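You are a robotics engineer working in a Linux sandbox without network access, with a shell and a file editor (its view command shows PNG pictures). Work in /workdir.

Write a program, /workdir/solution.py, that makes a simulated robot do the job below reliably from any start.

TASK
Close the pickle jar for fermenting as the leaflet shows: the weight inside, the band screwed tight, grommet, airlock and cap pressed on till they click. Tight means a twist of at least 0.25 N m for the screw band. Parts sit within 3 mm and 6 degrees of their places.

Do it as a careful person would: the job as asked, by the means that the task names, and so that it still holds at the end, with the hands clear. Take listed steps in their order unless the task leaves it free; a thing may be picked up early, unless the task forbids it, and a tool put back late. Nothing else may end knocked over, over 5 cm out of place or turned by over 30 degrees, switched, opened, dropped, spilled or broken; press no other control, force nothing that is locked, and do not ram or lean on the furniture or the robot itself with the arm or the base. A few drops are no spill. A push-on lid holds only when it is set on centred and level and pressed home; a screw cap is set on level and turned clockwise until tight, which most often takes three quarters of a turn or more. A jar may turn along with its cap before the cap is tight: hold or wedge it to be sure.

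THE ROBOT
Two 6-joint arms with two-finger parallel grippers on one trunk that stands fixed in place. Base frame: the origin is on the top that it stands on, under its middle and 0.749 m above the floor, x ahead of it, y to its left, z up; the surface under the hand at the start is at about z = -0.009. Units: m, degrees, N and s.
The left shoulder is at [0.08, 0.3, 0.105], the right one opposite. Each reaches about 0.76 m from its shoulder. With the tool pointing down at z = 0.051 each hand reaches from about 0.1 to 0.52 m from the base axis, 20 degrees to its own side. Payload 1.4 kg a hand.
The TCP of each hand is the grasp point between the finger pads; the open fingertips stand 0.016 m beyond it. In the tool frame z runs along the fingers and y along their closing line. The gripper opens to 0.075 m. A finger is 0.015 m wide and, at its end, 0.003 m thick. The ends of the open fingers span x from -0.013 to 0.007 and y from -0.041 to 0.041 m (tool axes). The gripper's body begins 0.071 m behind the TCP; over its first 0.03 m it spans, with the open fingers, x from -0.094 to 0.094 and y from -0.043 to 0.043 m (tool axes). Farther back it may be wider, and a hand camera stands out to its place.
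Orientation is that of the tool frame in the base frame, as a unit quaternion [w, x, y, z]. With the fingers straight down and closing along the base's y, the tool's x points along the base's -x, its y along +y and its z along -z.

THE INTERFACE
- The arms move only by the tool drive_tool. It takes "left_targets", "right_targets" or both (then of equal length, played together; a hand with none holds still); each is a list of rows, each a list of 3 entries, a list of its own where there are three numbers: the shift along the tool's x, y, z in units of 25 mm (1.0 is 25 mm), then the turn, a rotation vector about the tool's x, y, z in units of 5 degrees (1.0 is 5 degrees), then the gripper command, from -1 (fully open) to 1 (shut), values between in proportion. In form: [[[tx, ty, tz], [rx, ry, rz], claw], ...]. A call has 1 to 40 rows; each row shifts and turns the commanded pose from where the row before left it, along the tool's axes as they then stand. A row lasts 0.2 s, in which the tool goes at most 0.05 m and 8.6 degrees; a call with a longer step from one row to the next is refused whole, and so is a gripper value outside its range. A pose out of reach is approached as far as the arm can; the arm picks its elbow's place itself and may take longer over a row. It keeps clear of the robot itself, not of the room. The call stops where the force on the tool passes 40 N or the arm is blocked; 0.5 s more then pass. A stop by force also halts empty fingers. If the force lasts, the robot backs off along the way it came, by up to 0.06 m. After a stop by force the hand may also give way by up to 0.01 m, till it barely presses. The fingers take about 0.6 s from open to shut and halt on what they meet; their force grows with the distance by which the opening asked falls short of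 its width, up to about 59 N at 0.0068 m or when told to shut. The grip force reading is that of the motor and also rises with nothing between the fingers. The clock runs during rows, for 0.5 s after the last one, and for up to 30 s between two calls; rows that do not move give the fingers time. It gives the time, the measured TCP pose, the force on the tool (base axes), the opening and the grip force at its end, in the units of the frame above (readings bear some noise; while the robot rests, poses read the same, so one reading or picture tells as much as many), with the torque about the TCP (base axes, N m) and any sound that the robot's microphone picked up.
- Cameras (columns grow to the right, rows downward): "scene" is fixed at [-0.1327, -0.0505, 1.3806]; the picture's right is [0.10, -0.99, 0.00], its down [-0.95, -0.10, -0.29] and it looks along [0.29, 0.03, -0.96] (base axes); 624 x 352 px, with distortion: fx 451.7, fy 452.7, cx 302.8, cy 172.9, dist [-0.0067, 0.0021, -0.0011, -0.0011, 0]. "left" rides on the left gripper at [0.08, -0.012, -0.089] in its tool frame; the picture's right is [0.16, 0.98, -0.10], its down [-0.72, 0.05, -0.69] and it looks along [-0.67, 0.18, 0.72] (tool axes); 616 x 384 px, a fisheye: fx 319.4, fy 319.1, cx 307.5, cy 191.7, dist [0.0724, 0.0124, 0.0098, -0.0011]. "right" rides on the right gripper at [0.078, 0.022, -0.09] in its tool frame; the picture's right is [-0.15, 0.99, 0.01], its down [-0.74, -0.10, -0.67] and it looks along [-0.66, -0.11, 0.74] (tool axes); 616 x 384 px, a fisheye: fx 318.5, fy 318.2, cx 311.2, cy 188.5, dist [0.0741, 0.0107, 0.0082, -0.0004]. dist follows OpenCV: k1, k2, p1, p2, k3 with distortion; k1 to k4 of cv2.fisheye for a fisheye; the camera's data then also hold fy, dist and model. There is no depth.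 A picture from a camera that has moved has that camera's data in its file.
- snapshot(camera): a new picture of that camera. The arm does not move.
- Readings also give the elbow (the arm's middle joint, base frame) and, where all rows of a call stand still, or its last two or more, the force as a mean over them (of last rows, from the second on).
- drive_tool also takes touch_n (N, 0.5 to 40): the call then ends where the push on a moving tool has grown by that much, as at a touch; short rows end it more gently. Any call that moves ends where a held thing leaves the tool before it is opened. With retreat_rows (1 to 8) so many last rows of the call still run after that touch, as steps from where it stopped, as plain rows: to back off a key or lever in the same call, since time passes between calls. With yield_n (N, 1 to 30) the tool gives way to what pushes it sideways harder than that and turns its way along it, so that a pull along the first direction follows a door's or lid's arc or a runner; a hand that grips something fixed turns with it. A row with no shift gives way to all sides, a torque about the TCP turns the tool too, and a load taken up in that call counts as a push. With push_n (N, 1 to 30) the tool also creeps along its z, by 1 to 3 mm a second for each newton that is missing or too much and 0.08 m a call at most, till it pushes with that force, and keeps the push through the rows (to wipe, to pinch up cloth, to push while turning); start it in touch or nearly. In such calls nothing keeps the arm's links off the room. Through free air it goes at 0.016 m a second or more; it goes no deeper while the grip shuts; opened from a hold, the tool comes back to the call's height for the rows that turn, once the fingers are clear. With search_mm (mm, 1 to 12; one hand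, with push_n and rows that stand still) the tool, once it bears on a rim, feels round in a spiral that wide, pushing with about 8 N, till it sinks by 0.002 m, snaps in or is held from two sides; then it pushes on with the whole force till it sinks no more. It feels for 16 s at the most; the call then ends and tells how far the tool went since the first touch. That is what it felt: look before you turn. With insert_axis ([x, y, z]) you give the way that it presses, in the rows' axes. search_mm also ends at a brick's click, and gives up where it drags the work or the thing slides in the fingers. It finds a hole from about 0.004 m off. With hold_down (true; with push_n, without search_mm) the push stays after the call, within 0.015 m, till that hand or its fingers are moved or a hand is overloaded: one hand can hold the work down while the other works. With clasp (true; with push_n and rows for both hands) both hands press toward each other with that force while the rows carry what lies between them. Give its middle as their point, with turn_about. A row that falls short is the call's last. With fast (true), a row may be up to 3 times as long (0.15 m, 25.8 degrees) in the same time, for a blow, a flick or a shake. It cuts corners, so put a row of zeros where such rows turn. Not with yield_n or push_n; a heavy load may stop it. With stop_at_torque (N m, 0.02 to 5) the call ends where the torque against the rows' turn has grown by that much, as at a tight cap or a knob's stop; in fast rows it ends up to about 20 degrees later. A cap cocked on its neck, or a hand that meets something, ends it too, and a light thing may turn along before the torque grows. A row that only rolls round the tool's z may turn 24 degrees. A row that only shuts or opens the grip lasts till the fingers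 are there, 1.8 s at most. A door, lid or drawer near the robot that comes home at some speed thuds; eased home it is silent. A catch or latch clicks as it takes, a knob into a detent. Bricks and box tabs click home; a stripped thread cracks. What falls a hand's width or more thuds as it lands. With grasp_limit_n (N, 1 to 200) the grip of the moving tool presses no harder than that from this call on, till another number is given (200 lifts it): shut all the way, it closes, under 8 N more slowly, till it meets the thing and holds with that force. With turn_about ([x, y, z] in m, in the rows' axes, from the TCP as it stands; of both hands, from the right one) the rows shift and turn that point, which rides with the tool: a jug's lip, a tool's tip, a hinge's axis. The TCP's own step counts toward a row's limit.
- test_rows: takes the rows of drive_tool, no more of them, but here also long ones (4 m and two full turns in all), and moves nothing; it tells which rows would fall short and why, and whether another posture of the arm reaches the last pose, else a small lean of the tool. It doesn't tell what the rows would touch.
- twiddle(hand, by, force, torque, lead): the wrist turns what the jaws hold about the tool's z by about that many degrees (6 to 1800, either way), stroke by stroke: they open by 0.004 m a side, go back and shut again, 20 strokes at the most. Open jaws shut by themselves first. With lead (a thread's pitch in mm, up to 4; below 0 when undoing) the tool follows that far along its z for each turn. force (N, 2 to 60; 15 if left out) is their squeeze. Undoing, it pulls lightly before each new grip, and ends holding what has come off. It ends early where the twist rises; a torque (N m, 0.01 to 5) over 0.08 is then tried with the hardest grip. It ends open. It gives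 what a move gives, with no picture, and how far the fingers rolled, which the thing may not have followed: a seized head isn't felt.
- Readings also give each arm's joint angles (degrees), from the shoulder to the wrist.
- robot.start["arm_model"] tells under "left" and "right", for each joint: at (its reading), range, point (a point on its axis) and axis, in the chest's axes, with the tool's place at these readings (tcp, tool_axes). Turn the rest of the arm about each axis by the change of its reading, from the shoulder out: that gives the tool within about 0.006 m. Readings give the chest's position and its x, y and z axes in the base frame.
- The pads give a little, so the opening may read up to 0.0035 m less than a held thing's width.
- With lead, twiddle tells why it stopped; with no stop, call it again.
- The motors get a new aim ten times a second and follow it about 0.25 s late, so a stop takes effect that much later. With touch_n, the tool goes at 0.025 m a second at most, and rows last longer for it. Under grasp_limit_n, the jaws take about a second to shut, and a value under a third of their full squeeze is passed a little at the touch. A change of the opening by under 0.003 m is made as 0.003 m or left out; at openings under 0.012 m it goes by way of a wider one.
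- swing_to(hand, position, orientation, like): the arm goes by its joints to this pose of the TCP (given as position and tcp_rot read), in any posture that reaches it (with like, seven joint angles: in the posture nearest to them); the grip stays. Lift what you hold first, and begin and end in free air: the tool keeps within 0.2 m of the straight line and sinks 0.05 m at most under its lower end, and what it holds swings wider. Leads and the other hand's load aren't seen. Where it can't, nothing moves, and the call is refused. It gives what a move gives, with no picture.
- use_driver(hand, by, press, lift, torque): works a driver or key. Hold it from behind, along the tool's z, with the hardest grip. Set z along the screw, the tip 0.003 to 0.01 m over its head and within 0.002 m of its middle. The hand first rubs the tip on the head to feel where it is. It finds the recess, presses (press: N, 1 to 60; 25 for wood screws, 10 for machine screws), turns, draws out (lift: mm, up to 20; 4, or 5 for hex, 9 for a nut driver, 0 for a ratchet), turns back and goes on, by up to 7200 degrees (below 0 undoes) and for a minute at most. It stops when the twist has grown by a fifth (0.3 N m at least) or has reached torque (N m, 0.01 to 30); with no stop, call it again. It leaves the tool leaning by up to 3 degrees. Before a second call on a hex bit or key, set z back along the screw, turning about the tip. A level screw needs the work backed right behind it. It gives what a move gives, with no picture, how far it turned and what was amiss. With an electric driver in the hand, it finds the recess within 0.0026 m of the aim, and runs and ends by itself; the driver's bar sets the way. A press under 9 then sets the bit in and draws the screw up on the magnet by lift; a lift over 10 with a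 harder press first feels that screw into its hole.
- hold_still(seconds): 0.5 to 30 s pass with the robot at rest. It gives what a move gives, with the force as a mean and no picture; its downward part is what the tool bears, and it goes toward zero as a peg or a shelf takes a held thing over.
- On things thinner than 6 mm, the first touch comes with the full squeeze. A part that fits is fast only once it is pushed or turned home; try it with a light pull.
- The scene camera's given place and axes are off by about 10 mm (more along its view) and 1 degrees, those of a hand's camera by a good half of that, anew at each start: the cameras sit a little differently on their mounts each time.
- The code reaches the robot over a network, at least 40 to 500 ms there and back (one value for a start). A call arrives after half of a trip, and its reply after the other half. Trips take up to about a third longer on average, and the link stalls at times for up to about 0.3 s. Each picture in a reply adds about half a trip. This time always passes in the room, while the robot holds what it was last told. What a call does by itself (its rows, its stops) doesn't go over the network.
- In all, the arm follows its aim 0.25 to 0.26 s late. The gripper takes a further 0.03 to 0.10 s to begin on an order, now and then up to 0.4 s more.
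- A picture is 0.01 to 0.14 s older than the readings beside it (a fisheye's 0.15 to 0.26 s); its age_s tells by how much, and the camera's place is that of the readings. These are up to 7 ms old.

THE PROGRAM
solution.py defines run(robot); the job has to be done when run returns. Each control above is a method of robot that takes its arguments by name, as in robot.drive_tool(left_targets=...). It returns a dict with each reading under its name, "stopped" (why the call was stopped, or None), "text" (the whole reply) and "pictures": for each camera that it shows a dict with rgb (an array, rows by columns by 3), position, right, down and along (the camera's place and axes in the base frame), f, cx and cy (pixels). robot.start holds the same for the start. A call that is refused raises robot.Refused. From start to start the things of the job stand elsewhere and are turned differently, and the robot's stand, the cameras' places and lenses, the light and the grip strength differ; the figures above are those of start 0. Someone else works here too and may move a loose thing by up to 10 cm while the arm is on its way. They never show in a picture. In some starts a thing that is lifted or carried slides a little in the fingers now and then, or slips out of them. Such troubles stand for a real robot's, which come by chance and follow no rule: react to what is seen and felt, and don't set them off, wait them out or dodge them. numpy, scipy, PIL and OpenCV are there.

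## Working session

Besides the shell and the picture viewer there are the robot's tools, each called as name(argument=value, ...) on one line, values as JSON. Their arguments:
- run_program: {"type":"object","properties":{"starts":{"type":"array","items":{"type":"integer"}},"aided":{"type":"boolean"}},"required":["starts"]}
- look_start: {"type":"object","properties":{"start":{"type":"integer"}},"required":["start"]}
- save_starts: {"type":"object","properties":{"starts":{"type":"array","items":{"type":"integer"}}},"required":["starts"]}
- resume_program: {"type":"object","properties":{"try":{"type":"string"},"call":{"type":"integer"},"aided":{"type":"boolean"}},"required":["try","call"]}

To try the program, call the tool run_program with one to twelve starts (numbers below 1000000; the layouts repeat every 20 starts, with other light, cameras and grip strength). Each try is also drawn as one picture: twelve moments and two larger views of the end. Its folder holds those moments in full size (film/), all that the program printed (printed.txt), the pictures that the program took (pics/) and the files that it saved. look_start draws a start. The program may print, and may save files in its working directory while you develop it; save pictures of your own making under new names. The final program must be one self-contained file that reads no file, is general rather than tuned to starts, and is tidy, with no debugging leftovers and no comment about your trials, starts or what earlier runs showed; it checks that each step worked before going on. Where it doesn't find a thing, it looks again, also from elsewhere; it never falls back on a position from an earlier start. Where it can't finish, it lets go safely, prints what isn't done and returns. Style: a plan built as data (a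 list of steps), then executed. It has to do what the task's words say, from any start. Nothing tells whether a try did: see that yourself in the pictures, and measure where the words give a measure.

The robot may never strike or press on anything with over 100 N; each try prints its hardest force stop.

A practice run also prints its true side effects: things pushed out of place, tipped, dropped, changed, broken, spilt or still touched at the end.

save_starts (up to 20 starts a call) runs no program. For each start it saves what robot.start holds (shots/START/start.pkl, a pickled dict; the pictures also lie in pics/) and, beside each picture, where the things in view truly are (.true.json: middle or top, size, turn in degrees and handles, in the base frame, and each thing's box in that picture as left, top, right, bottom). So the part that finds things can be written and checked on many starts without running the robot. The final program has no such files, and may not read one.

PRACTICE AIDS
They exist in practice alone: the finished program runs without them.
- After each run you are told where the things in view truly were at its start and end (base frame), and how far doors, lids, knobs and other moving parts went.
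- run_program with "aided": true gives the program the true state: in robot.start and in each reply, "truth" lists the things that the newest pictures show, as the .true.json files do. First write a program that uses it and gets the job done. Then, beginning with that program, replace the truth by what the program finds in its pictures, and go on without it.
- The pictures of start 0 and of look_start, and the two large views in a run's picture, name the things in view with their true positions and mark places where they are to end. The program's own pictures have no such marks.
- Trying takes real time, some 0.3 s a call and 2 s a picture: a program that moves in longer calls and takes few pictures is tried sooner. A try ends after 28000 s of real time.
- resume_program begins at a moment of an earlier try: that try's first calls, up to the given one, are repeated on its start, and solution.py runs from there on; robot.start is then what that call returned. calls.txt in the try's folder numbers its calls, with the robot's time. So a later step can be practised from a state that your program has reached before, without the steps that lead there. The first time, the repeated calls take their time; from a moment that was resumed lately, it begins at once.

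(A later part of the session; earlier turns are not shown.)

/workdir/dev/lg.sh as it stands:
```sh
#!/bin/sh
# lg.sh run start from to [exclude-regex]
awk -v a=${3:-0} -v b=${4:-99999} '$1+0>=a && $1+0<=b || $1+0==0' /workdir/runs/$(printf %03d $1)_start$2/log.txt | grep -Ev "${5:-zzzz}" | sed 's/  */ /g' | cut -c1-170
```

run_program(starts=[84,93,94,85,87,82,90,95,80,86,91,97], aided=true)

```text
start 84: the program ran to its end; ended at 1062 s after 559 calls; force stops 0; side effects: none; picture: runs/024_start84/film.png
truly, at the start (base frame, m): pickle jar middle [0.153, 0.052, 0.07], turned -140.0 degrees; glass weight middle [0.459, 0.18, 0.005], turned -53.0 degrees; sealing ring middle [0.359, 0.238, -0.003], turned 159.0 degrees; vented lid middle [0.348, -0.089, 0.013], turned -60.0 degrees; airlock float middle [-0.017, -0.112, 0.004], turned 151.0 degrees; screw band middle [0.449, 0.04, 0.018], turned -13.0 degrees; grommet middle [0.266, 0.194, 0.015], turned -57.0 degrees; airlock middle [0.227, -0.15, 0.042], turned -116.0 degrees; airlock cap middle [0.293, -0.198, 0.014], turned -96.0 degrees; pickling leaflet middle [0.358, -0.344, 0.126], turned -126.0 degrees; pickling board middle [0.258, -0.023, 0.009], turned -126.0 degrees
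truly, at the end (base frame, m): pickle jar middle [0.245, 0.016, 0.07], turned -130.0 degrees; glass weight middle [0.245, 0.015, 0.118], turned -95.0 degrees; vented lid middle [0.244, 0.015, 0.134], turned 1.0 degrees; screw band middle [0.245, 0.016, 0.131], turned 135.0 degrees; grommet middle [0.244, 0.015, 0.139], turned -78.0 degrees; airlock middle [0.244, 0.015, 0.163], turned -101.0 degrees; airlock cap middle [0.244, 0.015, 0.189], turned -28.0 degrees; pickling leaflet middle [0.358, -0.344, 0.126], turned -126.0 degrees
412 Setback: there is no way to grip the airlock float.
559 The jar is closed.

start 93: the program ran to its end; ended at 1313 s after 748 calls; force stops 0; side effects: none; picture: runs/024_start93/film.png
truly, at the start (base frame, m): pickle jar middle [0.285, 0.157, 0.069], turned -104.0 degrees; glass weight middle [0.2, 0.036, 0.019], turned -171.0 degrees; sealing ring middle [0.368, 0.146, 0.011], turned -179.0 degrees; vented lid middle [0.147, 0.208, 0.012], turned -129.0 degrees; airlock float middle [0.2, -0.115, 0.007], turned 45.0 degrees; screw band middle [0.314, 0.378, 0.017], turned 154.0 degrees; grommet middle [0.38, 0.284, 0.014], turned 178.0 degrees; airlock middle [0.333, 0.045, 0.041], turned -90.0 degrees; airlock cap middle [0.391, -0.01, 0.013], turned 144.0 degrees; pickling board middle [0.282, 0.165, 0.008], turned -90.0 degrees; pickling leaflet middle [0.565, -0.044, 0.125], turned -88.0 degrees; vinegar cruet middle [0.208, -0.631, 0.064], turned -87.0 degrees; cruet stand middle [0.326, -0.684, 0.007], turned -87.0 degrees
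truly, at the end (base frame, m): pickle jar middle [0.294, -0.123, 0.054], turned -141.0 degrees; glass weight middle [0.294, -0.123, 0.102], turned 158.0 degrees; vented lid middle [0.294, -0.123, 0.117], turned 19.0 degrees; screw band middle [0.294, -0.123, 0.115], turned -134.0 degrees; grommet middle [0.294, -0.123, 0.123], turned 107.0 degrees; airlock middle [0.294, -0.123, 0.147], turned -104.0 degrees; airlock cap middle [0.294, -0.123, 0.173], turned 153.0 degrees; vinegar cruet middle [0.208, -0.631, 0.064], turned -87.0 degrees; cruet stand middle [0.326, -0.684, 0.007], turned -87.0 degrees; pickling board middle [0.282, 0.165, 0.008], turned -90.0 degrees
168 Setback: the vented lid slipped out of the fingers.
227 Setback: the vented lid slipped out of the fingers.
236 Setback: the hand met something on its way.
538 Setback: the grommet has tipped in the fingers.
748 The jar is closed.

start 94: the program ran to its end; ended at 1163 s after 615 calls; force stops 0; side effects: none; picture: runs/024_start94/film.png
truly, at the start (base frame, m): pickle jar middle [0.28, 0.072, 0.069], turned 22.0 degrees; glass weight middle [0.278, -0.092, 0.019], turned -42.0 degrees; sealing ring middle [0.432, 0.167, 0.011], turned 12.0 degrees; vented lid middle [0.414, 0.084, 0.012], turned -59.0 degrees; airlock float middle [0.266, -0.21, 0.022], turned -90.0 degrees; screw band middle [0.199, 0.041, 0.017], turned -172.0 degrees; grommet middle [0.164, -0.115, 0.014], turned 41.0 degrees; airlock middle [0.348, -0.124, 0.041], turned -174.0 degrees; airlock cap middle [0.419, -0.194, 0.013], turned -157.0 degrees; pickling leaflet middle [0.59, -0.221, 0.125], turned -87.0 degrees; pickling board middle [0.302, -0.002, 0.008], turned -92.0 degrees
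truly, at the end (base frame, m): pickle jar middle [0.286, 0.007, 0.069], turned 3.0 degrees; vented lid middle [0.286, 0.006, 0.133], turned -120.0 degrees; screw band middle [0.286, 0.007, 0.13], turned -31.0 degrees; grommet middle [0.286, 0.006, 0.138], turned 39.0 degrees; airlock middle [0.286, 0.006, 0.162], turned -148.0 degrees; airlock cap middle [0.286, 0.006, 0.188], turned -114.0 degrees; rack upright middle [0.212, 0.76, 0.064], turned -87.0 degrees; rack upright middle [0.276, 0.764, 0.064], turned -87.0 degrees; end cap middle [0.137, 0.757, 0.003], turned -87.0 degrees; rack upright middle [0.209, 0.82, 0.064], turned -87.0 degrees; rack upright middle [0.273, 0.824, 0.064], turned -87.0 degrees
160 Setback: the vented lid slipped out of the fingers.
615 The jar is closed.

start 85: the program ran to its end; ended at 1016 s after 566 calls; force stops 0; side effects: none; picture: runs/024_start85/film.png
truly, at the start (base frame, m): pickle jar middle [0.339, 0.068, 0.072], turned 31.0 degrees; glass weight middle [0.397, 0.242, 0.022], turned 38.0 degrees; sealing ring middle [0.429, 0.14, 0.014], turned -134.0 degrees; vented lid middle [0.208, 0.26, 0.011], turned 62.0 degrees; airlock float middle [0.407, 0.073, 0.025], turned 63.0 degrees; screw band middle [0.209, 0.065, 0.02], turned -166.0 degrees; grommet middle [0.277, -0.1, 0.017], turned 121.0 degrees; airlock middle [0.371, -0.097, 0.044], turned -87.0 degrees; airlock cap middle [0.407, -0.167, 0.016], turned 16.0 degrees; pickling leaflet middle [0.606, -0.124, 0.128], turned -83.0 degrees; pickling board middle [0.314, 0.02, 0.011], turned -87.0 degrees
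truly, at the end (base frame, m): pickle jar middle [0.276, 0.008, 0.072], turned -1.0 degrees; glass weight middle [0.278, 0.008, 0.12], turned -8.0 degrees; vented lid middle [0.276, 0.008, 0.135], turned 123.0 degrees; screw band middle [0.276, 0.008, 0.133], turned -8.0 degrees; grommet middle [0.276, 0.008, 0.141], turned 94.0 degrees; airlock middle [0.276, 0.008, 0.165], turned -77.0 degrees; airlock cap middle [0.276, 0.008, 0.191], turned 47.0 degrees; vinegar cruet middle [0.27, -0.75, 0.067], turned -104.0 degrees; cruet stand middle [0.379, -0.761, 0.01], turned -86.0 degrees
60 Setback: the glass weight is not where it was.
566 The jar is closed.

start 87: the program ran to its end; ended at 993 s after 563 calls; force stops 0; side effects: none; picture: runs/024_start87/film.png
truly, at the start (base frame, m): pickle jar middle [0.394, 0.193, 0.069], turned -67.0 degrees; glass weight middle [0.137, 0.14, 0.013], turned -36.0 degrees; sealing ring middle [0.318, 0.394, -0.004], turned -134.0 degrees; vented lid middle [0.154, 0.321, 0.012], turned -82.0 degrees; airlock float middle [0.234, -0.104, 0.022], turned -50.0 degrees; screw band middle [0.185, 0.247, 0.017], turned 24.0 degrees; grommet middle [0.321, 0.165, 0.014], turned -147.0 degrees; airlock middle [0.346, 0.004, 0.041], turned -87.0 degrees; airlock cap middle [0.372, -0.123, 0.008], turned -7.0 degrees; pickling board middle [0.289, 0.121, 0.008], turned -87.0 degrees; pickling leaflet middle [0.562, -0.097, 0.125], turned -86.0 degrees; cruet stand middle [0.326, -0.713, 0.007], turned -87.0 degrees
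truly, at the end (base frame, m): pickle jar middle [0.232, 0.002, 0.069], turned -105.0 degrees; glass weight middle [0.231, 0.001, 0.117], turned -160.0 degrees; vented lid middle [0.232, 0.001, 0.133], turned -124.0 degrees; airlock float middle [0.234, 0.002, 0.171], turned -109.0 degrees; screw band middle [0.232, 0.002, 0.13], turned 164.0 degrees; grommet middle [0.232, 0.001, 0.138], turned -180.0 degrees; airlock middle [0.232, 0.001, 0.162], turned 176.0 degrees; airlock cap middle [0.232, 0.001, 0.188], turned 106.0 degrees; vinegar cruet middle [0.207, -0.66, 0.064], turned -87.0 degrees; cruet stand middle [0.326, -0.713, 0.007], turned -87.0 degrees; pickling board middle [0.289, 0.121, 0.008], turned -87.0 degrees
512 Setback: the airlock cap slipped out of the fingers.
563 The jar is closed.

start 82: the program ran to its end; ended at 1202 s after 646 calls; force stops 0; side effects: none; picture: runs/024_start82/film.png
truly, at the start (base frame, m): pickle jar middle [0.35, 0.045, 0.072], turned 6.0 degrees; glass weight middle [0.412, 0.244, 0.021], turned 5.0 degrees; sealing ring middle [0.275, 0.289, 0.014], turned 98.0 degrees; vented lid middle [0.394, 0.34, -0.001], turned 57.0 degrees; airlock float middle [0.323, -0.047, 0.025], turned 68.0 degrees; screw band middle [0.512, 0.127, 0.017], turned 115.0 degrees; grommet middle [0.304, -0.195, 0.002], turned -116.0 degrees; airlock middle [0.402, -0.065, 0.043], turned -94.0 degrees; airlock cap middle [0.458, -0.111, 0.016], turned 108.0 degrees; pickling leaflet middle [0.615, -0.16, 0.127], turned -94.0 degrees; pickling board middle [0.36, 0.058, 0.011], turned -94.0 degrees; vinegar cruet middle [0.201, -0.684, 0.067], turned -114.0 degrees
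truly, at the end (base frame, m): pickle jar middle [0.273, 0.013, 0.072], turned -54.0 degrees; glass weight middle [0.274, 0.012, 0.119], turned -87.0 degrees; vented lid middle [0.273, 0.013, 0.135], turned -94.0 degrees; screw band middle [0.273, 0.013, 0.133], turned -144.0 degrees; grommet middle [0.273, 0.013, 0.141], turned -142.0 degrees; airlock middle [0.273, 0.013, 0.164], turned -76.0 degrees; airlock cap middle [0.273, 0.013, 0.191], turned 143.0 degrees; vinegar cruet middle [0.201, -0.684, 0.067], turned -114.0 degrees; cruet stand middle [0.292, -0.774, 0.01], turned -94.0 degrees
371 Setback: the jar is not where it was.
646 The jar is closed.

start 90: the program ran to its end; ended at 902 s after 533 calls; force stops 0; side effects: none; picture: runs/024_start90/film.png
truly, at the start (base frame, m): pickle jar middle [0.229, 0.039, 0.077], turned -13.0 degrees; glass weight middle [0.195, 0.319, 0.018], turned 12.0 degrees; sealing ring middle [0.167, 0.169, 0.019], turned -63.0 degrees; vented lid middle [0.288, 0.297, 0.019], turned -67.0 degrees; airlock float middle [0.241, -0.154, 0.03], turned -134.0 degrees; screw band middle [0.361, 0.054, 0.025], turned 83.0 degrees; grommet middle [0.179, -0.047, 0.022], turned -86.0 degrees; airlock middle [0.339, -0.053, 0.048], turned -93.0 degrees; airlock cap middle [0.281, -0.202, 0.006], turned -70.0 degrees; pickling leaflet middle [0.549, -0.145, 0.133], turned -87.0 degrees; pickling board middle [0.281, 0.064, 0.016], turned -86.0 degrees
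truly, at the end (base frame, m): pickle jar middle [0.233, 0.039, 0.077], turned -27.0 degrees; glass weight middle [0.233, 0.039, 0.124], turned -124.0 degrees; vented lid middle [0.233, 0.039, 0.14], turned -148.0 degrees; screw band middle [0.233, 0.039, 0.138], turned -138.0 degrees; grommet middle [0.233, 0.039, 0.146], turned -82.0 degrees; airlock middle [0.233, 0.039, 0.17], turned -74.0 degrees; airlock cap middle [0.233, 0.039, 0.196], turned -103.0 degrees; vinegar cruet middle [0.181, -0.749, 0.072], turned -44.0 degrees; cruet stand middle [0.318, -0.781, 0.015], turned -87.0 degrees
533 The jar is closed.

start 95: the program ran to its end; ended at 961 s after 564 calls; force stops 0; side effects: none; picture: runs/024_start95/film.png
truly, at the start (base frame, m): pickle jar middle [0.268, -0.153, 0.07], turned 24.0 degrees; glass weight middle [0.268, 0.187, 0.019], turned 37.0 degrees; sealing ring middle [0.409, 0.017, 0.012], turned -36.0 degrees; vented lid middle [0.383, 0.253, -0.003], turned -25.0 degrees; airlock float middle [0.21, -0.032, 0.023], turned -149.0 degrees; screw band middle [0.422, 0.099, 0.018], turned 69.0 degrees; grommet middle [0.359, -0.094, 0.015], turned 12.0 degrees; airlock middle [0.366, -0.18, 0.041], turned -98.0 degrees; airlock cap middle [0.3, -0.313, -0.001], turned -1.0 degrees; pickling leaflet middle [0.584, -0.229, 0.126], turned -95.0 degrees; pickling board middle [0.334, -0.054, 0.009], turned -98.0 degrees
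truly, at the end (base frame, m): pickle jar middle [0.272, 0.029, 0.07], turned 40.0 degrees; glass weight middle [0.272, 0.028, 0.117], turned -15.0 degrees; vented lid middle [0.272, 0.029, 0.133], turned -78.0 degrees; airlock float middle [0.273, 0.029, 0.172], turned -68.0 degrees; screw band middle [0.272, 0.029, 0.131], turned -146.0 degrees; grommet middle [0.272, 0.029, 0.139], turned 38.0 degrees; airlock middle [0.272, 0.029, 0.163], turned -63.0 degrees; airlock cap middle [0.272, 0.029, 0.189], turned 154.0 degrees; vinegar cruet middle [0.097, -0.749, 0.065], turned -64.0 degrees; rack upright middle [0.401, 0.766, 0.065], turned -98.0 degrees; end cap middle [0.327, 0.776, 0.004], turned -98.0 degrees
38 Setback: the jar slipped out of the fingers.
441 Setback: the fingers did not come down beside the airlock float.
448 Setback: the fingers did not come down beside the airlock float.
468 Setback: the fingers did not close on the airlock float.
564 The jar is closed.

start 80: the program ran to its end; ended at 1016 s after 565 calls; force stops 0; side effects: none; picture: runs/024_start80/film.png
truly, at the start (base frame, m): pickle jar middle [0.297, 0.159, 0.068], turned -97.0 degrees; glass weight middle [0.21, 0.342, 0.018], turned 156.0 degrees; sealing ring middle [0.296, 0.003, 0.01], turned 32.0 degrees; vented lid middle [0.429, 0.248, 0.011], turned -178.0 degrees; airlock float middle [0.214, 0.107, 0.021], turned -91.0 degrees; screw band middle [0.329, 0.305, 0.016], turned 35.0 degrees; grommet middle [0.223, -0.087, -0.002], turned 134.0 degrees; airlock middle [0.374, 0.048, 0.04], turned -89.0 degrees; airlock cap middle [0.44, 0.055, 0.012], turned 63.0 degrees; pickling board middle [0.322, 0.167, 0.007], turned -89.0 degrees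; pickling leaflet middle [0.607, -0.125, 0.124], turned -87.0 degrees; vinegar cruet middle [0.252, -0.61, 0.063], turned -113.0 degrees; cruet stand middle [0.353, -0.702, 0.006], turned -88.0 degrees
truly, at the end (base frame, m): pickle jar middle [0.298, 0.159, 0.068], turned -103.0 degrees; vented lid middle [0.299, 0.158, 0.132], turned 154.0 degrees; screw band middle [0.298, 0.159, 0.129], turned -173.0 degrees; grommet middle [0.299, 0.158, 0.137], turned -156.0 degrees; airlock middle [0.299, 0.158, 0.161], turned -96.0 degrees; airlock cap middle [0.299, 0.158, 0.187], turned 48.0 degrees; vinegar cruet middle [0.252, -0.61, 0.063], turned -113.0 degrees; cruet stand middle [0.353, -0.702, 0.006], turned -88.0 degrees; pickling board middle [0.322, 0.167, 0.007], turned -89.0 degrees
332 Setback: the fingers did not close on the grommet.
348 Setback: the fingers did not close on the grommet.
565 The jar is closed.

start 86: the program ran to its end; ended at 897 s after 503 calls; force stops 0; side effects: none; picture: runs/024_start86/film.png
truly, at the start (base frame, m): pickle jar middle [0.4, 0.05, 0.075], turned 164.0 degrees; glass weight middle [0.099, -0.143, 0.024], turned -144.0 degrees; sealing ring middle [0.189, -0.071, 0.017], turned -111.0 degrees; vented lid middle [0.268, 0.043, 0.017], turned 165.0 degrees; airlock float middle [0.196, 0.119, 0.028], turned -134.0 degrees; screw band middle [0.132, 0.073, 0.02], turned -66.0 degrees; grommet middle [0.295, -0.029, 0.02], turned 76.0 degrees; airlock middle [0.24, -0.128, 0.046], turned 89.0 degrees; airlock cap middle [0.287, -0.151, 0.019], turned -118.0 degrees; pickling leaflet middle [0.379, -0.306, 0.13], turned -125.0 degrees; pickling board middle [0.261, 0.0, 0.014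], turned -122.0 degrees
truly, at the end (base frame, m): pickle jar middle [0.311, 0.128, 0.075], turned 162.0 degrees; vented lid middle [0.312, 0.127, 0.138], turned 159.0 degrees; screw band middle [0.311, 0.128, 0.136], turned -165.0 degrees; grommet middle [0.312, 0.127, 0.144], turned 92.0 degrees; airlock middle [0.312, 0.127, 0.167], turned 123.0 degrees; airlock cap middle [0.312, 0.127, 0.194], turned -92.0 degrees; pickling leaflet middle [0.379, -0.306, 0.13], turned -125.0 degrees
503 The jar is closed.

start 91: the program ran to its end; ended at 993 s after 540 calls; force stops 0; side effects: none; picture: runs/024_start91/film.png
truly, at the start (base frame, m): pickle jar middle [0.226, -0.187, 0.067], turned 154.0 degrees; glass weight middle [0.143, 0.023, 0.025], turned 96.0 degrees; sealing ring middle [0.392, 0.309, 0.017], turned -86.0 degrees; vented lid middle [0.374, 0.095, 0.018], turned 106.0 degrees; airlock float middle [0.217, 0.22, 0.028], turned 119.0 degrees; screw band middle [0.379, 0.228, 0.023], turned 97.0 degrees; grommet middle [0.226, -0.03, 0.02], turned 70.0 degrees; airlock middle [0.317, -0.023, 0.047], turned -91.0 degrees; airlock cap middle [0.357, -0.069, 0.019], turned 103.0 degrees; pickling leaflet middle [0.525, -0.111, 0.131], turned -93.0 degrees; pickling board middle [0.268, 0.098, 0.014], turned -91.0 degrees
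truly, at the end (base frame, m): pickle jar middle [0.248, 0.099, 0.075], turned 31.0 degrees; glass weight middle [0.248, 0.097, 0.123], turned 136.0 degrees; vented lid middle [0.248, 0.098, 0.139], turned 18.0 degrees; screw band middle [0.248, 0.099, 0.136], turned -138.0 degrees; grommet middle [0.248, 0.098, 0.144], turned 82.0 degrees; airlock middle [0.248, 0.098, 0.168], turned -108.0 degrees; airlock cap middle [0.248, 0.098, 0.194], turned 100.0 degrees; vinegar cruet middle [0.034, -0.639, 0.07], turned -48.0 degrees; cruet stand middle [0.204, -0.695, 0.013], turned -112.0 degrees; cruet leaflet middle [0.469, -0.779, 0.131], turned -93.0 degrees
540 The jar is closed.

start 97: the program ran to its end; ended at 891 s after 488 calls; force stops 0; side effects: none; picture: runs/024_start97/film.png
truly, at the start (base frame, m): pickle jar middle [0.286, -0.033, 0.07], turned -138.0 degrees; glass weight middle [0.325, -0.15, 0.019], turned -6.0 degrees; sealing ring middle [0.235, 0.223, 0.006], turned 113.0 degrees; vented lid middle [0.233, 0.106, 0.012], turned -142.0 degrees; airlock float middle [0.399, -0.058, 0.023], turned 128.0 degrees; screw band middle [0.325, 0.169, 0.018], turned 74.0 degrees; grommet middle [0.438, -0.081, 0.015], turned 3.0 degrees; airlock middle [0.402, -0.155, 0.041], turned -91.0 degrees; airlock cap middle [0.409, -0.261, 0.014], turned -115.0 degrees; pickling leaflet middle [0.617, -0.291, 0.125], turned -92.0 degrees; pickling board middle [0.354, -0.033, 0.009], turned -91.0 degrees
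truly, at the end (base frame, m): pickle jar middle [0.289, -0.033, 0.07], turned -153.0 degrees; glass weight middle [0.288, -0.033, 0.117], turned -67.0 degrees; vented lid middle [0.289, -0.033, 0.133], turned -176.0 degrees; airlock float middle [0.287, -0.034, 0.172], turned 43.0 degrees; screw band middle [0.289, -0.033, 0.131], turned -161.0 degrees; grommet middle [0.289, -0.033, 0.139], turned 33.0 degrees; airlock middle [0.289, -0.033, 0.162], turned -64.0 degrees; airlock cap middle [0.289, -0.033, 0.189], turned -73.0 degrees; rack upright middle [0.38, 0.766, 0.065], turned -91.0 degrees; vinegar cruet middle [0.167, -0.822, 0.065], turned -90.0 degrees
488 The jar is closed.
```

```bash
cd /workdir; for s in 84 93 94 85 87 82 90 95 80 86 91 97; do echo -n "$s "; grep END runs/024_start$s/log.txt | sed 's/  */ /g' | cut -c1-330; done; ls runs/024_start84; cat runs/024_start84/printed.txt | tail -5
```

```text
84  559 END t=1061.7 cpu=134 jar:(245 16 70) t0 band:(0 0 1) t0 y135/-130 lid:(-1 -1 1) t0 ring:(0 -1 0) t0 cap:(-1 -1 0) t0 floa:(-1 1 -0) t0 weig:(0 -1 1) t0 grom:(-1 -1 0) t0 airl:(-1 -1 1) t0
93  748 END t=1313.2 cpu=128 jar:(294 -123 54) t0 band:(0 0 1) t0 y-134/-141 lid:(0 0 -1) t0 ring:(0 0 0) t0 cap:(0 0 0) t0 floa:(-2 -1 0) t0 weig:(0 0 1) t0 grom:(0 0 0) t0 airl:(0 0 1) t0
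94  615 END t=1163.2 cpu=112 jar:(286 7 69) t0 band:(0 0 1) t0 y-31/3 lid:(0 -1 1) t0 ring:(0 -1 0) t0 cap:(0 -1 0) t0 floa:(0 1 0) t0 weig:(1 0 1) t0 grom:(0 -1 0) t0 airl:(0 -1 1) t0
85  566 END t=1015.5 cpu=113 jar:(276 8 72) t0 band:(0 0 1) t0 y-8/-1 lid:(0 0 -0) t0 ring:(0 0 0) t0 cap:(0 0 0) t0 floa:(0 1 -0) t0 weig:(2 0 1) t0 grom:(0 0 -0) t0 airl:(0 0 1) t0
87  563 END t=993.1 cpu=131 jar:(232 2 69) t0 band:(0 0 1) t0 y164/-105 lid:(0 -1 1) t0 ring:(0 0 0) t0 cap:(0 -1 0) t0 floa:(2 0 0) t0 weig:(-1 -1 1) t0 grom:(0 -1 0) t0 airl:(0 -1 1) t0
82  646 END t=1202.1 cpu=160 jar:(273 13 72) t0 band:(0 0 1) t0 y-144/-54 lid:(0 0 -0) t0 ring:(-16 21 0) t0 cap:(0 0 0) t0 floa:(0 -1 -0) t0 weig:(1 -1 -1) t0 grom:(0 0 -0) t0 airl:(0 0 -0) t0
90  533 END t=901.5 cpu=108 jar:(233 39 77) t0 band:(0 0 1) t0 y-138/-27 lid:(0 0 -0) t0 ring:(0 0 0) t0 cap:(0 0 0) t0 floa:(0 1 -0) t0 weig:(0 0 -1) t0 grom:(0 0 -0) t0 airl:(0 0 1) t0
95  564 END t=961.2 cpu=137 jar:(272 29 70) t0 band:(0 0 1) t0 y-146/40 lid:(0 0 -1) t0 ring:(0 0 0) t0 cap:(0 0 0) t0 floa:(1 0 -0) t0 weig:(0 -1 -1) t0 grom:(0 0 0) t0 airl:(0 0 1) t0
80  565 END t=1016.2 cpu=114 jar:(298 159 68) t0 band:(0 0 1) t0 y-173/-103 lid:(1 -1 1) t0 ring:(1 -1 0) t0 cap:(1 -1 0) t0 floa:(2 -2 0) t0 weig:(1 -2 1) t0 grom:(1 -1 0) t0 airl:(1 -1 1) t0
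86  503 END t=896.8 cpu=97 jar:(311 128 75) t0 band:(0 0 1) t0 y-165/162 lid:(1 -1 -0) t0 ring:(1 0 0) t0 cap:(1 -1 0) t0 floa:(1 -1 -0) t0 weig:(1 -2 -1) t0 grom:(1 -1 -0) t0 airl:(1 -1 -0) t0
91  540 END t=992.8 cpu=109 jar:(248 99 75) t0 band:(0 0 1) t0 y-138/31 lid:(0 -1 1) t0 ring:(0 0 0) t0 cap:(0 -1 0) t0 floa:(0 0 -0) t0 weig:(0 -2 1) t0 grom:(0 -1 -0) t0 airl:(0 -1 1) t0
97  488 END t=890.6 cpu=104 jar:(289 -33 70) t0 band:(0 0 1) t0 y-161/-153 lid:(0 0 -1) t0 ring:(0 0 0) t0 cap:(0 0 0) t0 floa:(-2 -1 -0) t0 weig:(-1 0 -1) t0 grom:(0 0 0) t0 airl:(0 0 -1) t0
calls.txt
crops.pkl
film
film.png
log.txt
looks.pkl
pics
printed.txt
rec.pkl
solution.py
412 Setback: there is no way to grip the airlock float.
559 The jar is closed.
```

```bash
cd /workdir/dev && X='^ *[0-9]+ +[lr] n[0-9]|sight |blend|lower \(|grip |hold |watch|twist'; echo ---93; ./lg.sh 24 93 150 172 'sight |blend'; ./lg.sh 24 93 172 275 "$X"
```

```text
---93
 0 === look over the table t=0.0
 150 r n39 (36 -659 343) e(-0.3 2.0 -0.5) F(1 1 -2) Mz-0.05 w74.6 T(147 208 12) t0
 151 l n17 (154 207 74) e(0.3 -0.6 -0.0) F(2 -1 0) Mz-0.03 w74.6 T(147 208 12) t0
 152 note vented lid True s0.83 (133 211 13) t0.5 T(147 208 12) t0
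 152 weigh 7.4 -> (133.3 210.9 7.7)
 152 grip left cost 4.5 q(-30 91 -121 13 -9 -21) pitch 20
 153 l n6 (139 210 39) e(-1.3 0.1 1.3) F(0 1 1) Mz-0.05 w74.6 T(147 208 12) t0
 154 l n3 (139 210 37) e(-1.4 0.2 0.4) F(-2 0 0) Mz0.00 w74.6 T(147 208 12) t0
 154 lower (4, 0.005)
 155 l n3 (137 211 35) e(-1.4 0.5 0.6) F(2 -0 0) Mz-0.01 w74.6 T(147 208 12) t0
 156 l n3 (138 210 34) e(-0.7 0.0 1.2) F(0 1 1) Mz-0.03 w74.6 T(147 208 12) t0
 157 l n3 (139 209 30) e(-1.6 -0.3 1.1) F(1 -0 1) Mz-0.05 w74.6 T(147 208 12) t0
 158 l n3 (137 211 28) e(-1.2 0.2 0.9) F(2 -1 0) Mz0.00 w74.6 T(147 208 12) t0
 159 l n3 (136 211 27) e(-0.7 0.3 0.7) F(-1 1 1) Mz0.02 w74.6 T(147 208 12) t0
 160 l n3 (136 211 26) e(-2.8 0.7 2.8) F(3 -0 5) Mz-0.07 w74.6 T(147 208 12) t0
 160 LOWERED 0.9 
 160 weigh 8.7 -> (133.2 210.9 8.6)
 161 l n4 (136 210 30) e(-0.8 -0.5 -0.8) F(-0 -0 -1) Mz-0.05 w74.6 T(147 208 12) t0
 162 l n3 (137 210 32) e(-0.6 -0.6 0.3) F(-2 1 -1) Mz-0.03 w74.6 T(147 208 12) t0
 163 l n2 (137 210 32) e(-1.1 -0.8 0.5) F(-0 0 -0) Mz0.00 w52.1 T(143 208 12) t0
 164 l n2 (137 210 32) e(-1.1 -0.7 0.1) F(-0 -0 0) Mz-0.03 w51.8 T(143 208 12) t0
 165 l n5 (137 209 46) e(-0.3 -1.1 -0.2) F(0 0 -2) Mz0.00 w51.8 T(144 207 25) t0
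 166 l n4 (137 209 62) e(-0.6 -1.2 -0.2) F(0 -0 -2) Mz-0.01 w51.8 T(144 207 42) t0
 167 hold vented lid (2.4 -0.2 1.9) ax(20.1 -0.1)
 167 set_down
 168 ! drive_tool {'stopped': 'stopped in row 4 (left hand): the held thing left the tool; the commanded pose is now the measured one'}
 168 PRINT Setback: the vented lid slipped out of the fingers.
 168 recover
 169 l n2 (143 204 117) e(0.4 0.0 0.1) F(0 0 -0) Mz-0.02 w39.3 T(146 210 12) t0
 169 present
 169 find
 172 note vented lid True s0.75 (134 212 12) t0.6 T(146 210 12) t0
 172 take
 172 grip left cost inf q(-39 120 -133 8 -20 111) pitch 20
 172 grip right cost 16.2 q(75 32 -27 6 37 -81) pitch 38
 172 rearrange
 172 take
 172 grip left cost 6.7 q(-26 93 -123 13 -10 -25) pitch 20
 172 grip right cost 11.4 q(72 37 -41 13 18 102) pitch 20
 0 === look over the table t=0.0
 172 note vented lid True s0.75 (134 212 12) t0.6 T(146 210 12) t0
 172 take
 172 rearrange
 172 take
 175 note vented lid True s0.84 (132 213 12) t1.0 T(146 210 12) t0
 175 weigh 7.4 -> (132.5 212.8 7.6)
 183 LOWERED 0.9 
 183 weigh 8.5 -> (132.4 212.8 8.5)
 189 set_down
 197 LOWERED -1.0 T(222 17 12) t1
 197 let_go
 201 take
 205 note vented lid True s0.69 (209 20 15) t0.5 T(223 18 12) t0
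 205 weigh 7.4 -> (209.7 20.9 8.6)
 215 LOWERED 1.6 
 215 weigh 10.2 -> (209.3 20.5 10.2)
 227 ! drive_tool {'stopped': 'stopped in row 15 (right hand): the held thing left the tool; the commanded pose is now the measured one', 'heard': 'thud'}
 227 PRINT Setback: the vented lid slipped out of the fingers.
 227 recover
 228 present
 228 find
 231 note vented lid True s0.65 (237 -175 -0) t0.9 T(248 -176 -3) t0
 231 take
 234 note vented lid True s0.73 (238 -175 1) t0.6 T(248 -176 -3) t0
 234 weigh -7.6 -> (238.7 -174.7 -5.3)
 236 ! drive_tool {'right hand out of reach, approached as far as the arm can': "row 1 (row 1: the arm would meet the robot's body; short by 0.004 m and 1.0 degrees)"}
 236 PRINT Setback: the hand met something on its way.
 236 recover
 237 present
 237 take
 240 note vented lid True s0.74 (235 -173 1) t0.2 T(248 -176 -3) t0
 240 weigh -7.6 -> (235.2 -172.6 -5.5)
 246 LOWERED 2.3 
 246 weigh -3.3 -> (234.5 -173.7 -3.3)
 256 SEAT vented lid own mid(1.3 -4.1 28.0) t0.3 T(2 -3 27) t0
 260 SEAT vented lid own mid(-0.3 -0.8 10.0) t0.5 T(0 0 10) t1
 261 SEAT vented lid side mid(0.6 -0.9 9.6) t0.5 T(0 0 10) t1
 261 PRESENTED vented lid r p32 me(0.2 -0.5 11.1) T(0 0 10) t1
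 270 LOWERED 0.6 T(0 2 2) t1
 271 let_go
 275 inspect
```

```bash
cd /workdir/dev && grep -h "slipped" ../runs/0{16,18,20,22,24}_*/printed.txt | sed 's/^[0-9]* //' | sort | uniq -c; ls -d ../runs/0{16,18,20,22,24}_* | wc -l; grep -c "slipped" ../runs/0{16,18,20,22,24}_*/printed.txt | grep -v ':0'; cat t_meet.py; ./lg.sh 24 93 231 250 'sight |blend'
```

```text
      1 Setback: the airlock cap slipped out of the fingers.
      2 Setback: the jar slipped out of the fingers.
      1 Setback: the sealing ring slipped out of the fingers.
      4 Setback: the vented lid slipped out of the fingers.
48
../runs/020_start45/printed.txt:1
../runs/020_start50/printed.txt:1
../runs/022_start74/printed.txt:1
../runs/024_start87/printed.txt:1
../runs/024_start93/printed.txt:2
../runs/024_start94/printed.txt:1
../runs/024_start95/printed.txt:1
exec(open('common.py').read())
for d in rundirs(*map(int,sys.argv[1:])):
    R=Replay(d); J=R.job; seen=set()
    for i,(n,kw,res) in enumerate(R.rec):
        if isinstance(res,str): continue
        k=[k for k in res if 'out of reach' in k]
        if not k or 'meet' not in res[k[0]]: continue
        for a in J.arms: a.note(res)
        S=[a.spheres(a.joints,a.width) for a in J.arms]
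        D=cdist(S[0][0],S[1][0])-S[0][1][:,None]-S[1][1]; u,v=np.unravel_index(D.argmin(),D.shape)
        key=tuple((J.arms[1].tool.place*100).round())
        if key in seen: continue
        seen.add(key)
        print(R.name,i,k[0][:5],res[k[0]][-62:-22],'gap %.0f'%(D.min()*1e3),'L',u-len(D),(S[0][0][u]*1e3).round(),'R',v,(S[1][0][v]*1e3).round(),np.degrees(J.arms[0].joints).round(),np.degrees(J.arms[1].joints).round())
 0 === look over the table t=0.0
 231 note vented lid True s0.65 (237 -175 -0) t0.9 T(248 -176 -3) t0
 231 take
 231 grip left cost inf q(-67 27 -17 -6 -21 82) pitch 20
 231 grip right cost 7.6 q(42 120 -140 54 -11 17) pitch 30
 233 r n7 (209 -186 56) e(-1.2 -0.7 -0.5) F(1 -0 1) Mz0.05 w74.2 T(248 -176 -3) t0
 234 note vented lid True s0.73 (238 -175 1) t0.6 T(248 -176 -3) t0
 234 weigh -7.6 -> (238.7 -174.7 -5.3)
 234 grip right cost 9.5 q(42 121 -141 56 -11 17) pitch 32
 235 r n6 (228 -175 27) e(-1.2 3.4 4.0) F(-3 -1 5) Mz0.16 w74.2 T(248 -176 -3) t0
 236 ! drive_tool {'right hand out of reach, approached as far as the arm can': "row 1 (row 1: the arm would meet the robot's body; short by 0.004 m and 1.0 degrees)"}
 236 r n3 (228 -175 27) e(0.0 0.0 0.0) F(-2 0 2) Mz0.11 w74.2 T(248 -176 -3) t0
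 236 PRINT Setback: the hand met something on its way.
 236 recover
 237 r n5 (228 -178 59) e(0.0 -3.1 -2.6) F(1 0 -2) Mz0.04 w74.2 T(248 -176 -3) t0
 237 present
 237 take
 237 grip left cost inf q(-66 26 -15 -7 -22 83) pitch 20
 237 grip right cost 7.5 q(27 117 -138 52 19 -36) pitch 32
 239 r n15 (227 -203 55) e(-0.9 -1.0 0.1) F(1 0 1) Mz-0.03 w74.2 T(248 -176 -3) t0
 240 note vented lid True s0.74 (235 -173 1) t0.2 T(248 -176 -3) t0
 240 weigh -7.6 -> (235.2 -172.6 -5.5)
 240 grip right cost 9.9 q(28 117 -139 52 18 -35) pitch 32
 241 r n6 (231 -181 24) e(-0.3 0.6 0.4) F(0 -1 1) Mz0.06 w74.2 T(248 -176 -3) t0
 241 lower (4, 0.005)
 242 r n3 (233 -178 22) e(-0.3 0.4 0.4) F(0 -1 0) Mz0.01 w74.2 T(248 -176 -3) t0
 243 r n3 (232 -178 20) e(-1.0 0.3 0.6) F(-0 0 2) Mz0.03 w74.2 T(248 -176 -3) t0
 244 r n3 (231 -180 17) e(-0.3 -0.1 0.2) F(-0 -0 0) Mz0.01 w74.2 T(248 -176 -3) t0
 245 r n3 (233 -177 16) e(-1.2 0.4 0.4) F(-0 -1 1) Mz0.05 w74.2 T(248 -176 -3) t0
 246 r n3 (232 -178 14) e(-1.0 0.8 0.6) F(-2 -2 8) Mz-0.09 w74.2 T(248 -176 -3) t0
 246 LOWERED 2.3 
 246 weigh -3.3 -> (234.5 -173.7 -3.3)
 247 r n4 (234 -178 18) e(0.1 0.9 -0.3) F(0 1 -2) Mz-0.01 w74.2 T(248 -176 -3) t0
 248 r n3 (233 -180 19) e(0.5 -0.2 0.1) F(2 2 0) Mz0.02 w74.2 T(248 -176 -3) t0
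 249 r n3 (232 -179 19) e(0.2 0.1 0.6) F(2 0 1) Mz0.02 w74.2 T(248 -176 -3) t0
 250 r n2 (232 -180 18) e(0.1 -1.1 -0.4) F(-0 -2 0) Mz-0.06 w52.1 T(249 -173 -3) t0
```

```bash
cd /workdir/dev && sed -i 's/ || \$1+0==0//' lg.sh; X='^ *[0-9]+ +[lr] n[0-9]|sight |blend|lower \(|hold |watch|twist'; echo ---95; ./lg.sh 24 95 425 492 "$X"; echo ---80; ./lg.sh 24 80 316 368 "$X"
```

```text
---95
 431 ! drive_tool {'heard': 'snap'}
 431 LOWERED -2.0 T(-1 -1 1) t1
 431 let_go
 434 === put the float into the airlock t=753.0
 434 present
 434 take
 434 grip left cost 5.6 q(-70 64 -77 5 24 -103) pitch 26
 434 grip right cost 3.7 q(60 95 -115 47 1 1) pitch 26
 437 note airlock float True s0.67 (214 -28 20) t1.7 T(210 -32 23) t0
 437 weigh 7.5 -> (213.3 -29.9 6.9)
 437 grip right cost 4.8 q(60 96 -116 48 2 1) pitch 28
 441 LOWERED 25.2 
 441 PRINT Setback: the fingers did not come down beside the airlock float.
 441 recover
 442 present
 442 take
 442 grip left cost 5.9 q(-70 65 -78 5 25 -104) pitch 28
 442 grip right cost 4.6 q(64 93 -113 43 -14 32) pitch 28
 444 note airlock float True s0.72 (215 -29 21) t2.1 T(210 -32 23) t0
 444 weigh 7.5 -> (214.2 -29.5 7.1)
 444 grip right cost 5.5 q(64 93 -113 43 -14 32) pitch 28
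 448 LOWERED 23.8 
 448 PRINT Setback: the fingers did not come down beside the airlock float.
 448 recover
 449 present
 449 take
 449 grip left cost 8.6 q(-73 75 -93 27 30 -72) pitch 34
 449 grip right cost 6.8 q(51 99 -122 54 24 -32) pitch 38
 451 note airlock float True s0.73 (213 -29 22) t2.2 T(210 -32 23) t0
 451 weigh 7.5 -> (213.2 -29.9 7.2)
 451 grip right cost 7.7 q(51 99 -122 54 24 -31) pitch 38
 462 LOWERED 4.8 
 462 weigh 12.0 -> (212.7 -36.8 12.0)
 468 PRINT Setback: the fingers did not close on the airlock float.
 468 recover
 469 present
 469 take
 469 grip left cost 7.8 q(-73 74 -90 25 30 -72) pitch 34
 469 grip right cost 6.4 q(72 90 -109 32 -32 68) pitch 36
 471 note airlock float True s0.73 (216 -21 21) t2.0 T(210 -23 23) t0
 471 weigh 7.5 -> (214.3 -20.6 7.0)
 471 grip right cost 9.6 q(73 86 -107 33 -34 70) pitch 38
 475 LOWERED 20.6 
 485 SEAT airlock float own mid(-2.9 -3.5 58.1) t1.0 T(-1 -2 57) t1
 491 SEAT airlock float own mid(-3.4 -3.9 45.8) t0.2 T(1 1 42) t1
 492 SEAT airlock float side mid(1.6 0.7 42.9) t0.2 T(1 1 42) t1
---80
 324 LOWERED -7.1 
 332 PRINT Setback: the fingers did not close on the grommet.
 332 recover
 333 present
 333 take
 333 grip left cost 2.0 q(-68 57 -69 24 2 -10) pitch 10
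 333 grip right cost 4.3 q(54 103 -128 55 -2 -0) pitch 30
 335 note grommet True s0.48 (216 -81 3) t0.6 T(223 -87 -2) t0
 335 weigh -0.1 -> (214.9 -79.6 -0.7)
 335 grip left cost 2.6 q(-68 57 -69 24 2 -10) pitch 10
 342 LOWERED 6.1 
 348 PRINT Setback: the fingers did not close on the grommet.
 348 recover
 349 present
 349 take
 349 grip left cost 2.4 q(-67 57 -69 22 7 -39) pitch 10
 349 grip right cost 4.3 q(55 103 -128 55 -2 -0) pitch 30
 351 note grommet True s0.52 (215 -83 3) t0.2 T(223 -87 -2) t0
 351 weigh -9.1 -> (218.4 -84.8 -8.2)
 351 grip left cost 10.4 q(-69 55 -67 24 -3 19) pitch 10
 351 grip left cost 7.3 q(-69 55 -67 24 -3 19) pitch 10
 351 grip right cost 9.9 q(46 98 -125 49 19 -42) pitch 30
 353 note grommet True s0.48 (216 -83 1) t1.6 T(223 -87 -2) t0
 353 weigh -9.1 -> (216.0 -84.9 -8.6)
 353 grip left cost 7.9 q(-69 55 -68 25 -3 19) pitch 10
 363 LOWERED -0.9 
 363 weigh -9.5 -> (216.1 -85.6 -9.5)
```

```bash
cd /workdir/dev && echo ---95; ./lg.sh 24 95 436 441 ; ./lg.sh 24 95 451 480 'sight|grip'; echo ---80; ./lg.sh 24 80 305 332 'sight'; grep -m1 -n "board" ../runs/024_start80/log.txt; cat pic.py
```

```text
---95
 436 r n15 (198 -54 84) e(-2.3 -1.0 -1.0) F(0 0 2) Mz0.01 w40.6 T(210 -32 23) t0
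 437 note airlock float True s0.67 (214 -28 20) t1.7 T(210 -32 23) t0
 437 weigh 7.5 -> (213.3 -29.9 6.9)
 437 grip right cost 4.8 q(60 96 -116 48 2 1) pitch 28
 438 r n6 (207 -39 52) e(-1.8 -1.6 -1.3) F(-1 -0 1) Mz0.00 w40.6 T(210 -32 23) t0
 439 r n3 (209 -38 52) e(-1.4 -1.7 -1.9) F(-2 -2 -1) Mz-0.04 w40.6 T(210 -32 23) t0
 439 lower (4, 0.005)
 440 r n3 (211 -35 50) e(-1.4 -2.2 -1.3) F(-2 -4 -1) Mz-0.08 w40.6 T(210 -32 23) t0
 441 r n3 (213 -33 49) e(0.7 -0.2 1.8) F(-3 -4 7) Mz-0.09 w40.6 T(210 -32 23) t0
 441 LOWERED 25.2 
 441 PRINT Setback: the fingers did not come down beside the airlock float.
 441 recover
 451 note airlock float True s0.73 (213 -29 22) t2.2 T(210 -32 23) t0
 451 weigh 7.5 -> (213.2 -29.9 7.2)
 452 r n6 (212 -43 50) e(-1.4 -1.1 -1.5) F(1 -1 1) Mz0.02 w40.6 T(210 -32 23) t0
 453 r n3 (214 -43 51) e(-0.2 -1.9 -2.4) F(-2 -2 -1) Mz0.01 w40.6 T(210 -32 23) t0
 454 r n3 (215 -41 53) e(1.3 -1.2 -1.3) F(-2 -1 -1) Mz0.01 w40.6 T(210 -32 23) t0
 455 r n3 (213 -42 52) e(1.1 -1.5 -1.4) F(2 2 1) Mz0.05 w40.6 T(210 -32 23) t0
 455 lower (4, 0.005)
 456 r n3 (212 -37 50) e(-0.0 -2.1 -1.5) F(-2 -3 -1) Mz0.05 w40.6 T(210 -32 23) t0
 457 r n3 (213 -37 46) e(0.1 -2.7 -1.2) F(0 -0 2) Mz0.00 w40.6 T(210 -32 23) t0
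 458 r n3 (212 -39 41) e(0.4 -0.4 0.1) F(-0 -1 0) Mz0.00 w40.6 T(210 -32 23) t0
 459 r n3 (213 -37 38) e(0.1 -2.3 -0.1) F(0 -0 2) Mz-0.02 w40.6 T(210 -32 23) t0
 460 r n3 (212 -39 32) e(-0.6 -2.0 -0.4) F(1 1 1) Mz-0.02 w40.6 T(210 -32 23) t0
 461 r n3 (212 -38 30) e(-1.3 -2.9 -0.8) F(-2 -3 1) Mz-0.02 w40.6 T(210 -32 23) t0
 462 r n3 (212 -37 28) e(-2.1 -3.0 -1.0) F(-2 -5 3) Mz-0.08 w40.5 T(210 -32 23) t0
 462 LOWERED 4.8 
 462 weigh 12.0 -> (212.7 -36.8 12.0)
 463 r n8 (217 -38 48) e(1.9 -0.3 -4.1) F(-0 0 -2) Mz-0.03 w40.6 T(210 -32 23) t0
 464 r n4 (214 -43 52) e(2.7 -0.4 -1.5) F(2 2 1) Mz-0.04 w40.6 T(210 -32 23) t0
 465 r n3 (212 -44 51) e(1.4 -0.8 -1.4) F(1 0 1) Mz0.01 w40.6 T(210 -32 23) t0
 466 r n3 (212 -44 51) e(1.4 -1.2 -0.9) F(0 0 1) Mz-0.02 w40.6 T(210 -32 23) t0
 467 r n2 (212 -45 50) e(0.8 -1.9 -1.8) F(-0 0 -0) Mz0.00 w0.0 T(210 -23 23) t0
 468 r n2 (212 -45 50) e(0.8 -1.9 -1.8) F(0 -0 -0) Mz0.01 w0.0 T(210 -23 23) t0
 468 PRINT Setback: the fingers did not close on the airlock float.
 468 recover
 469 r n5 (210 -46 84) e(0.3 -1.3 -2.8) F(-0 0 -2) Mz-0.02 w0.0 T(210 -23 23) t0
 469 present
 469 take
 470 r n19 (179 -37 85) e(-1.2 -0.5 -2.1) F(0 -3 -2) Mz0.05 w42.0 T(210 -23 23) t0
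 471 note airlock float True s0.73 (216 -21 21) t2.0 T(210 -23 23) t0
 471 weigh 7.5 -> (214.3 -20.6 7.0)
 472 r n6 (202 -21 50) e(-0.4 -0.1 -1.1) F(-1 -1 1) Mz0.02 w42.0 T(210 -23 23) t0
 472 lower (4, 0.005)
 473 r n3 (208 -20 46) e(0.1 0.3 -1.9) F(-1 -1 2) Mz0.00 w41.8 T(210 -23 23) t0
 474 r n3 (210 -19 45) e(2.5 1.5 1.0) F(-4 1 6) Mz0.17 w41.8 T(210 -23 23) t0
 475 r n3 (209 -18 44) e(6.4 4.1 3.2) F(-3 0 8) Mz0.12 w41.8 T(210 -23 23) t0
 475 LOWERED 20.6 
 476 r n4 (209 -19 45) e(1.6 1.8 -0.3) F(-1 -2 2) Mz0.00 w42.0 T(210 -23 23) t0
 477 r n3 (208 -20 46) e(1.6 2.6 0.3) F(-3 -2 1) Mz0.04 w42.0 T(210 -23 23) t0
 478 r n3 (207 -20 46) e(1.6 2.8 1.0) F(-2 -2 1) Mz0.04 w42.0 T(210 -23 23) t0
 479 r n2 (208 -22 45) e(1.7 0.7 -0.0) F(-1 1 2) Mz-0.02 w20.1 T(210 -23 23) t0
 480 r n2 (207 -22 45) e(0.8 1.4 -0.2) F(0 0 1) Mz0.02 w19.9 T(210 -23 23) t0
---80
 305 l n9 (255 175 212) e(-0.6 0.2 -0.7) F(2 -0 2) Mz0.04 w74.7 T(0 0 1) t0 y-173/-103
 305 watch left True q(-34 103 -81 -1 2 -6) d0.19
 306 like 0.85
 307 r n30 (190 19 228) e(0.9 -2.2 -2.7) F(-1 -2 -2) Mz0.08 w74.4 T(0 0 1) t0 y-173/-103
 307 watch right True q(68 100 -83 26 -7 4) d0.31
 308 like 0.82
 308 blend (-8.5 7.3 -0.6) of (-0.5 5.1 0.0) (-25.2 11.5 0.0)
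 308 blend (0.1 0.3 0.6) of (1.1 -0.1 -0.3) (-0.1 0.2 0.5)
 308 blend (0.1 0.3 0.6) of (1.1 -0.1 -0.3) (-0.1 0.2 0.5)
 308 blend (-8.5 7.3 -0.6) of (-0.5 5.1 0.0) (-25.2 11.5 0.0)
 308 INSPECT screw band True me(0.1 0.3 0.6) t0.6 T(0 0 1) t0 y-173/-103
 308 === press the grommet into the lid t=597.0
 308 present
 308 take
 308 grip left cost 4.4 q(-70 55 -69 26 -2 19) pitch 10
 308 grip right cost 7.9 q(46 99 -127 51 18 -42) pitch 30
 310 r n45 (22 -683 361) e(0.1 -0.6 2.5) F(-0 1 -1) Mz-0.01 w74.4 T(223 -87 -2) t0
 311 l n17 (217 -73 61) e(-0.4 3.0 1.8) F(-2 5 -2) Mz0.05 w41.8 T(223 -87 -2) t0
 312 note grommet True s0.49 (217 -83 1) t1.0 T(223 -87 -2) t0
 312 weigh -0.1 -> (216.2 -79.4 -1.2)
 312 grip left cost 2.6 q(-69 57 -69 24 -3 19) pitch 10
 313 l n5 (217 -75 36) e(0.7 1.4 2.4) F(0 -1 1) Mz0.02 w41.8 T(223 -87 -2) t0
 314 l n3 (216 -76 33) e(-0.1 1.6 1.4) F(-2 5 -1) Mz0.02 w41.8 T(223 -87 -2) t0
 314 lower (4, 0.005)
 315 l n3 (216 -78 30) e(0.4 0.9 0.8) F(-2 4 -0) Mz0.00 w41.8 T(223 -87 -2) t0
 316 l n3 (216 -79 26) e(0.3 -0.1 1.3) F(-0 0 1) Mz0.01 w41.8 T(223 -87 -2) t0
 317 l n3 (215 -78 24) e(-0.5 0.0 1.1) F(0 -1 1) Mz-0.03 w41.8 T(223 -87 -2) t0
 318 l n3 (216 -78 22) e(-0.7 -0.5 0.9) F(-0 0 1) Mz0.05 w41.8 T(223 -87 -2) t0
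 319 l n3 (216 -78 20) e(-0.7 -0.5 1.3) F(-0 -0 2) Mz0.01 w41.8 T(223 -87 -2) t0
 320 l n3 (216 -78 19) e(-0.3 -0.9 1.6) F(0 -2 2) Mz0.04 w41.8 T(223 -87 -2) t0
 321 l n3 (216 -79 16) e(-1.0 -2.0 1.0) F(-0 -0 2) Mz0.00 w41.8 T(223 -87 -2) t0
 322 l n3 (216 -78 15) e(-0.6 -2.4 1.8) F(-1 -1 2) Mz0.02 w41.8 T(223 -87 -2) t0
 323 l n3 (217 -79 12) e(-0.2 -3.3 1.5) F(0 -2 2) Mz0.03 w41.8 T(223 -87 -2) t0
 324 l n3 (217 -79 10) e(0.3 -4.4 1.1) F(1 -5 2) Mz0.07 w41.8 T(223 -87 -2) t0
 324 LOWERED -7.1 
 325 l n6 (216 -77 22) e(-0.8 -3.4 -1.4) F(-0 -2 -2) Mz0.05 w41.8 T(223 -87 -2) t0
 326 l n3 (215 -74 27) e(-1.6 -0.1 0.4) F(-1 3 -1) Mz0.00 w41.8 T(223 -87 -2) t0
 327 l n3 (217 -76 26) e(-0.4 0.7 0.8) F(-0 -0 1) Mz0.02 w41.8 T(223 -87 -2) t0
 328 l n3 (216 -76 24) e(-1.2 1.5 -0.5) F(2 -4 2) Mz0.04 w41.8 T(223 -87 -2) t0
 329 l n3 (217 -79 26) e(-0.3 -0.2 0.5) F(-2 5 -1) Mz0.00 w41.8 T(223 -87 -2) t0
 330 l n3 (216 -78 26) e(-0.5 -0.6 0.8) F(0 -1 1) Mz0.01 w41.8 T(223 -87 -2) t0
 331 l n2 (216 -77 25) e(-0.3 0.4 -0.6) F(-1 2 -1) Mz0.02 w0.0 T(223 -87 -2) t0
 332 l n2 (216 -77 25) e(-0.3 0.4 -0.6) F(-1 2 -1) Mz0.01 w0.0 T(223 -87 -2) t0
 332 PRINT Setback: the fingers did not close on the grommet.
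 332 recover
exec(open('common.py').read())
# pic.py run:start:call ... : full pictures with fixtures and board drawn
I=[]
for a in sys.argv[1:]:
    r,s,n=a.split(':'); R=Replay(int(r),s); v=R.at(int(n)); W=R.job.world; im=None
    def box(m,h):
        C=m+h*CUBE; return np.vstack([np.linspace(C[i],C[j],25) for i in range(8) for j in range(i) if (CUBE[i]!=CUBE[j]).sum()==1])
    if W:
        im=overlay(v,W.board.to_world(box(-BOARD_SIZE*UP/2,BOARD_SIZE/2)),im,(0,255,0))
        for m,h in W.fixtures: im=overlay(v,box(m,h),im,(255,0,0))
    I.append((v.image.astype(np.uint8) if im is None else im)[::-1,::-1])
while len(I)%2: I.append(0*I[0])
cv2.imwrite('/workdir/v/a.png',np.vstack([np.hstack([cv2.resize(x,(770,480)) for x in I[i:i+2]]) for i in range(0,len(I),2)])[...,::-1])
```

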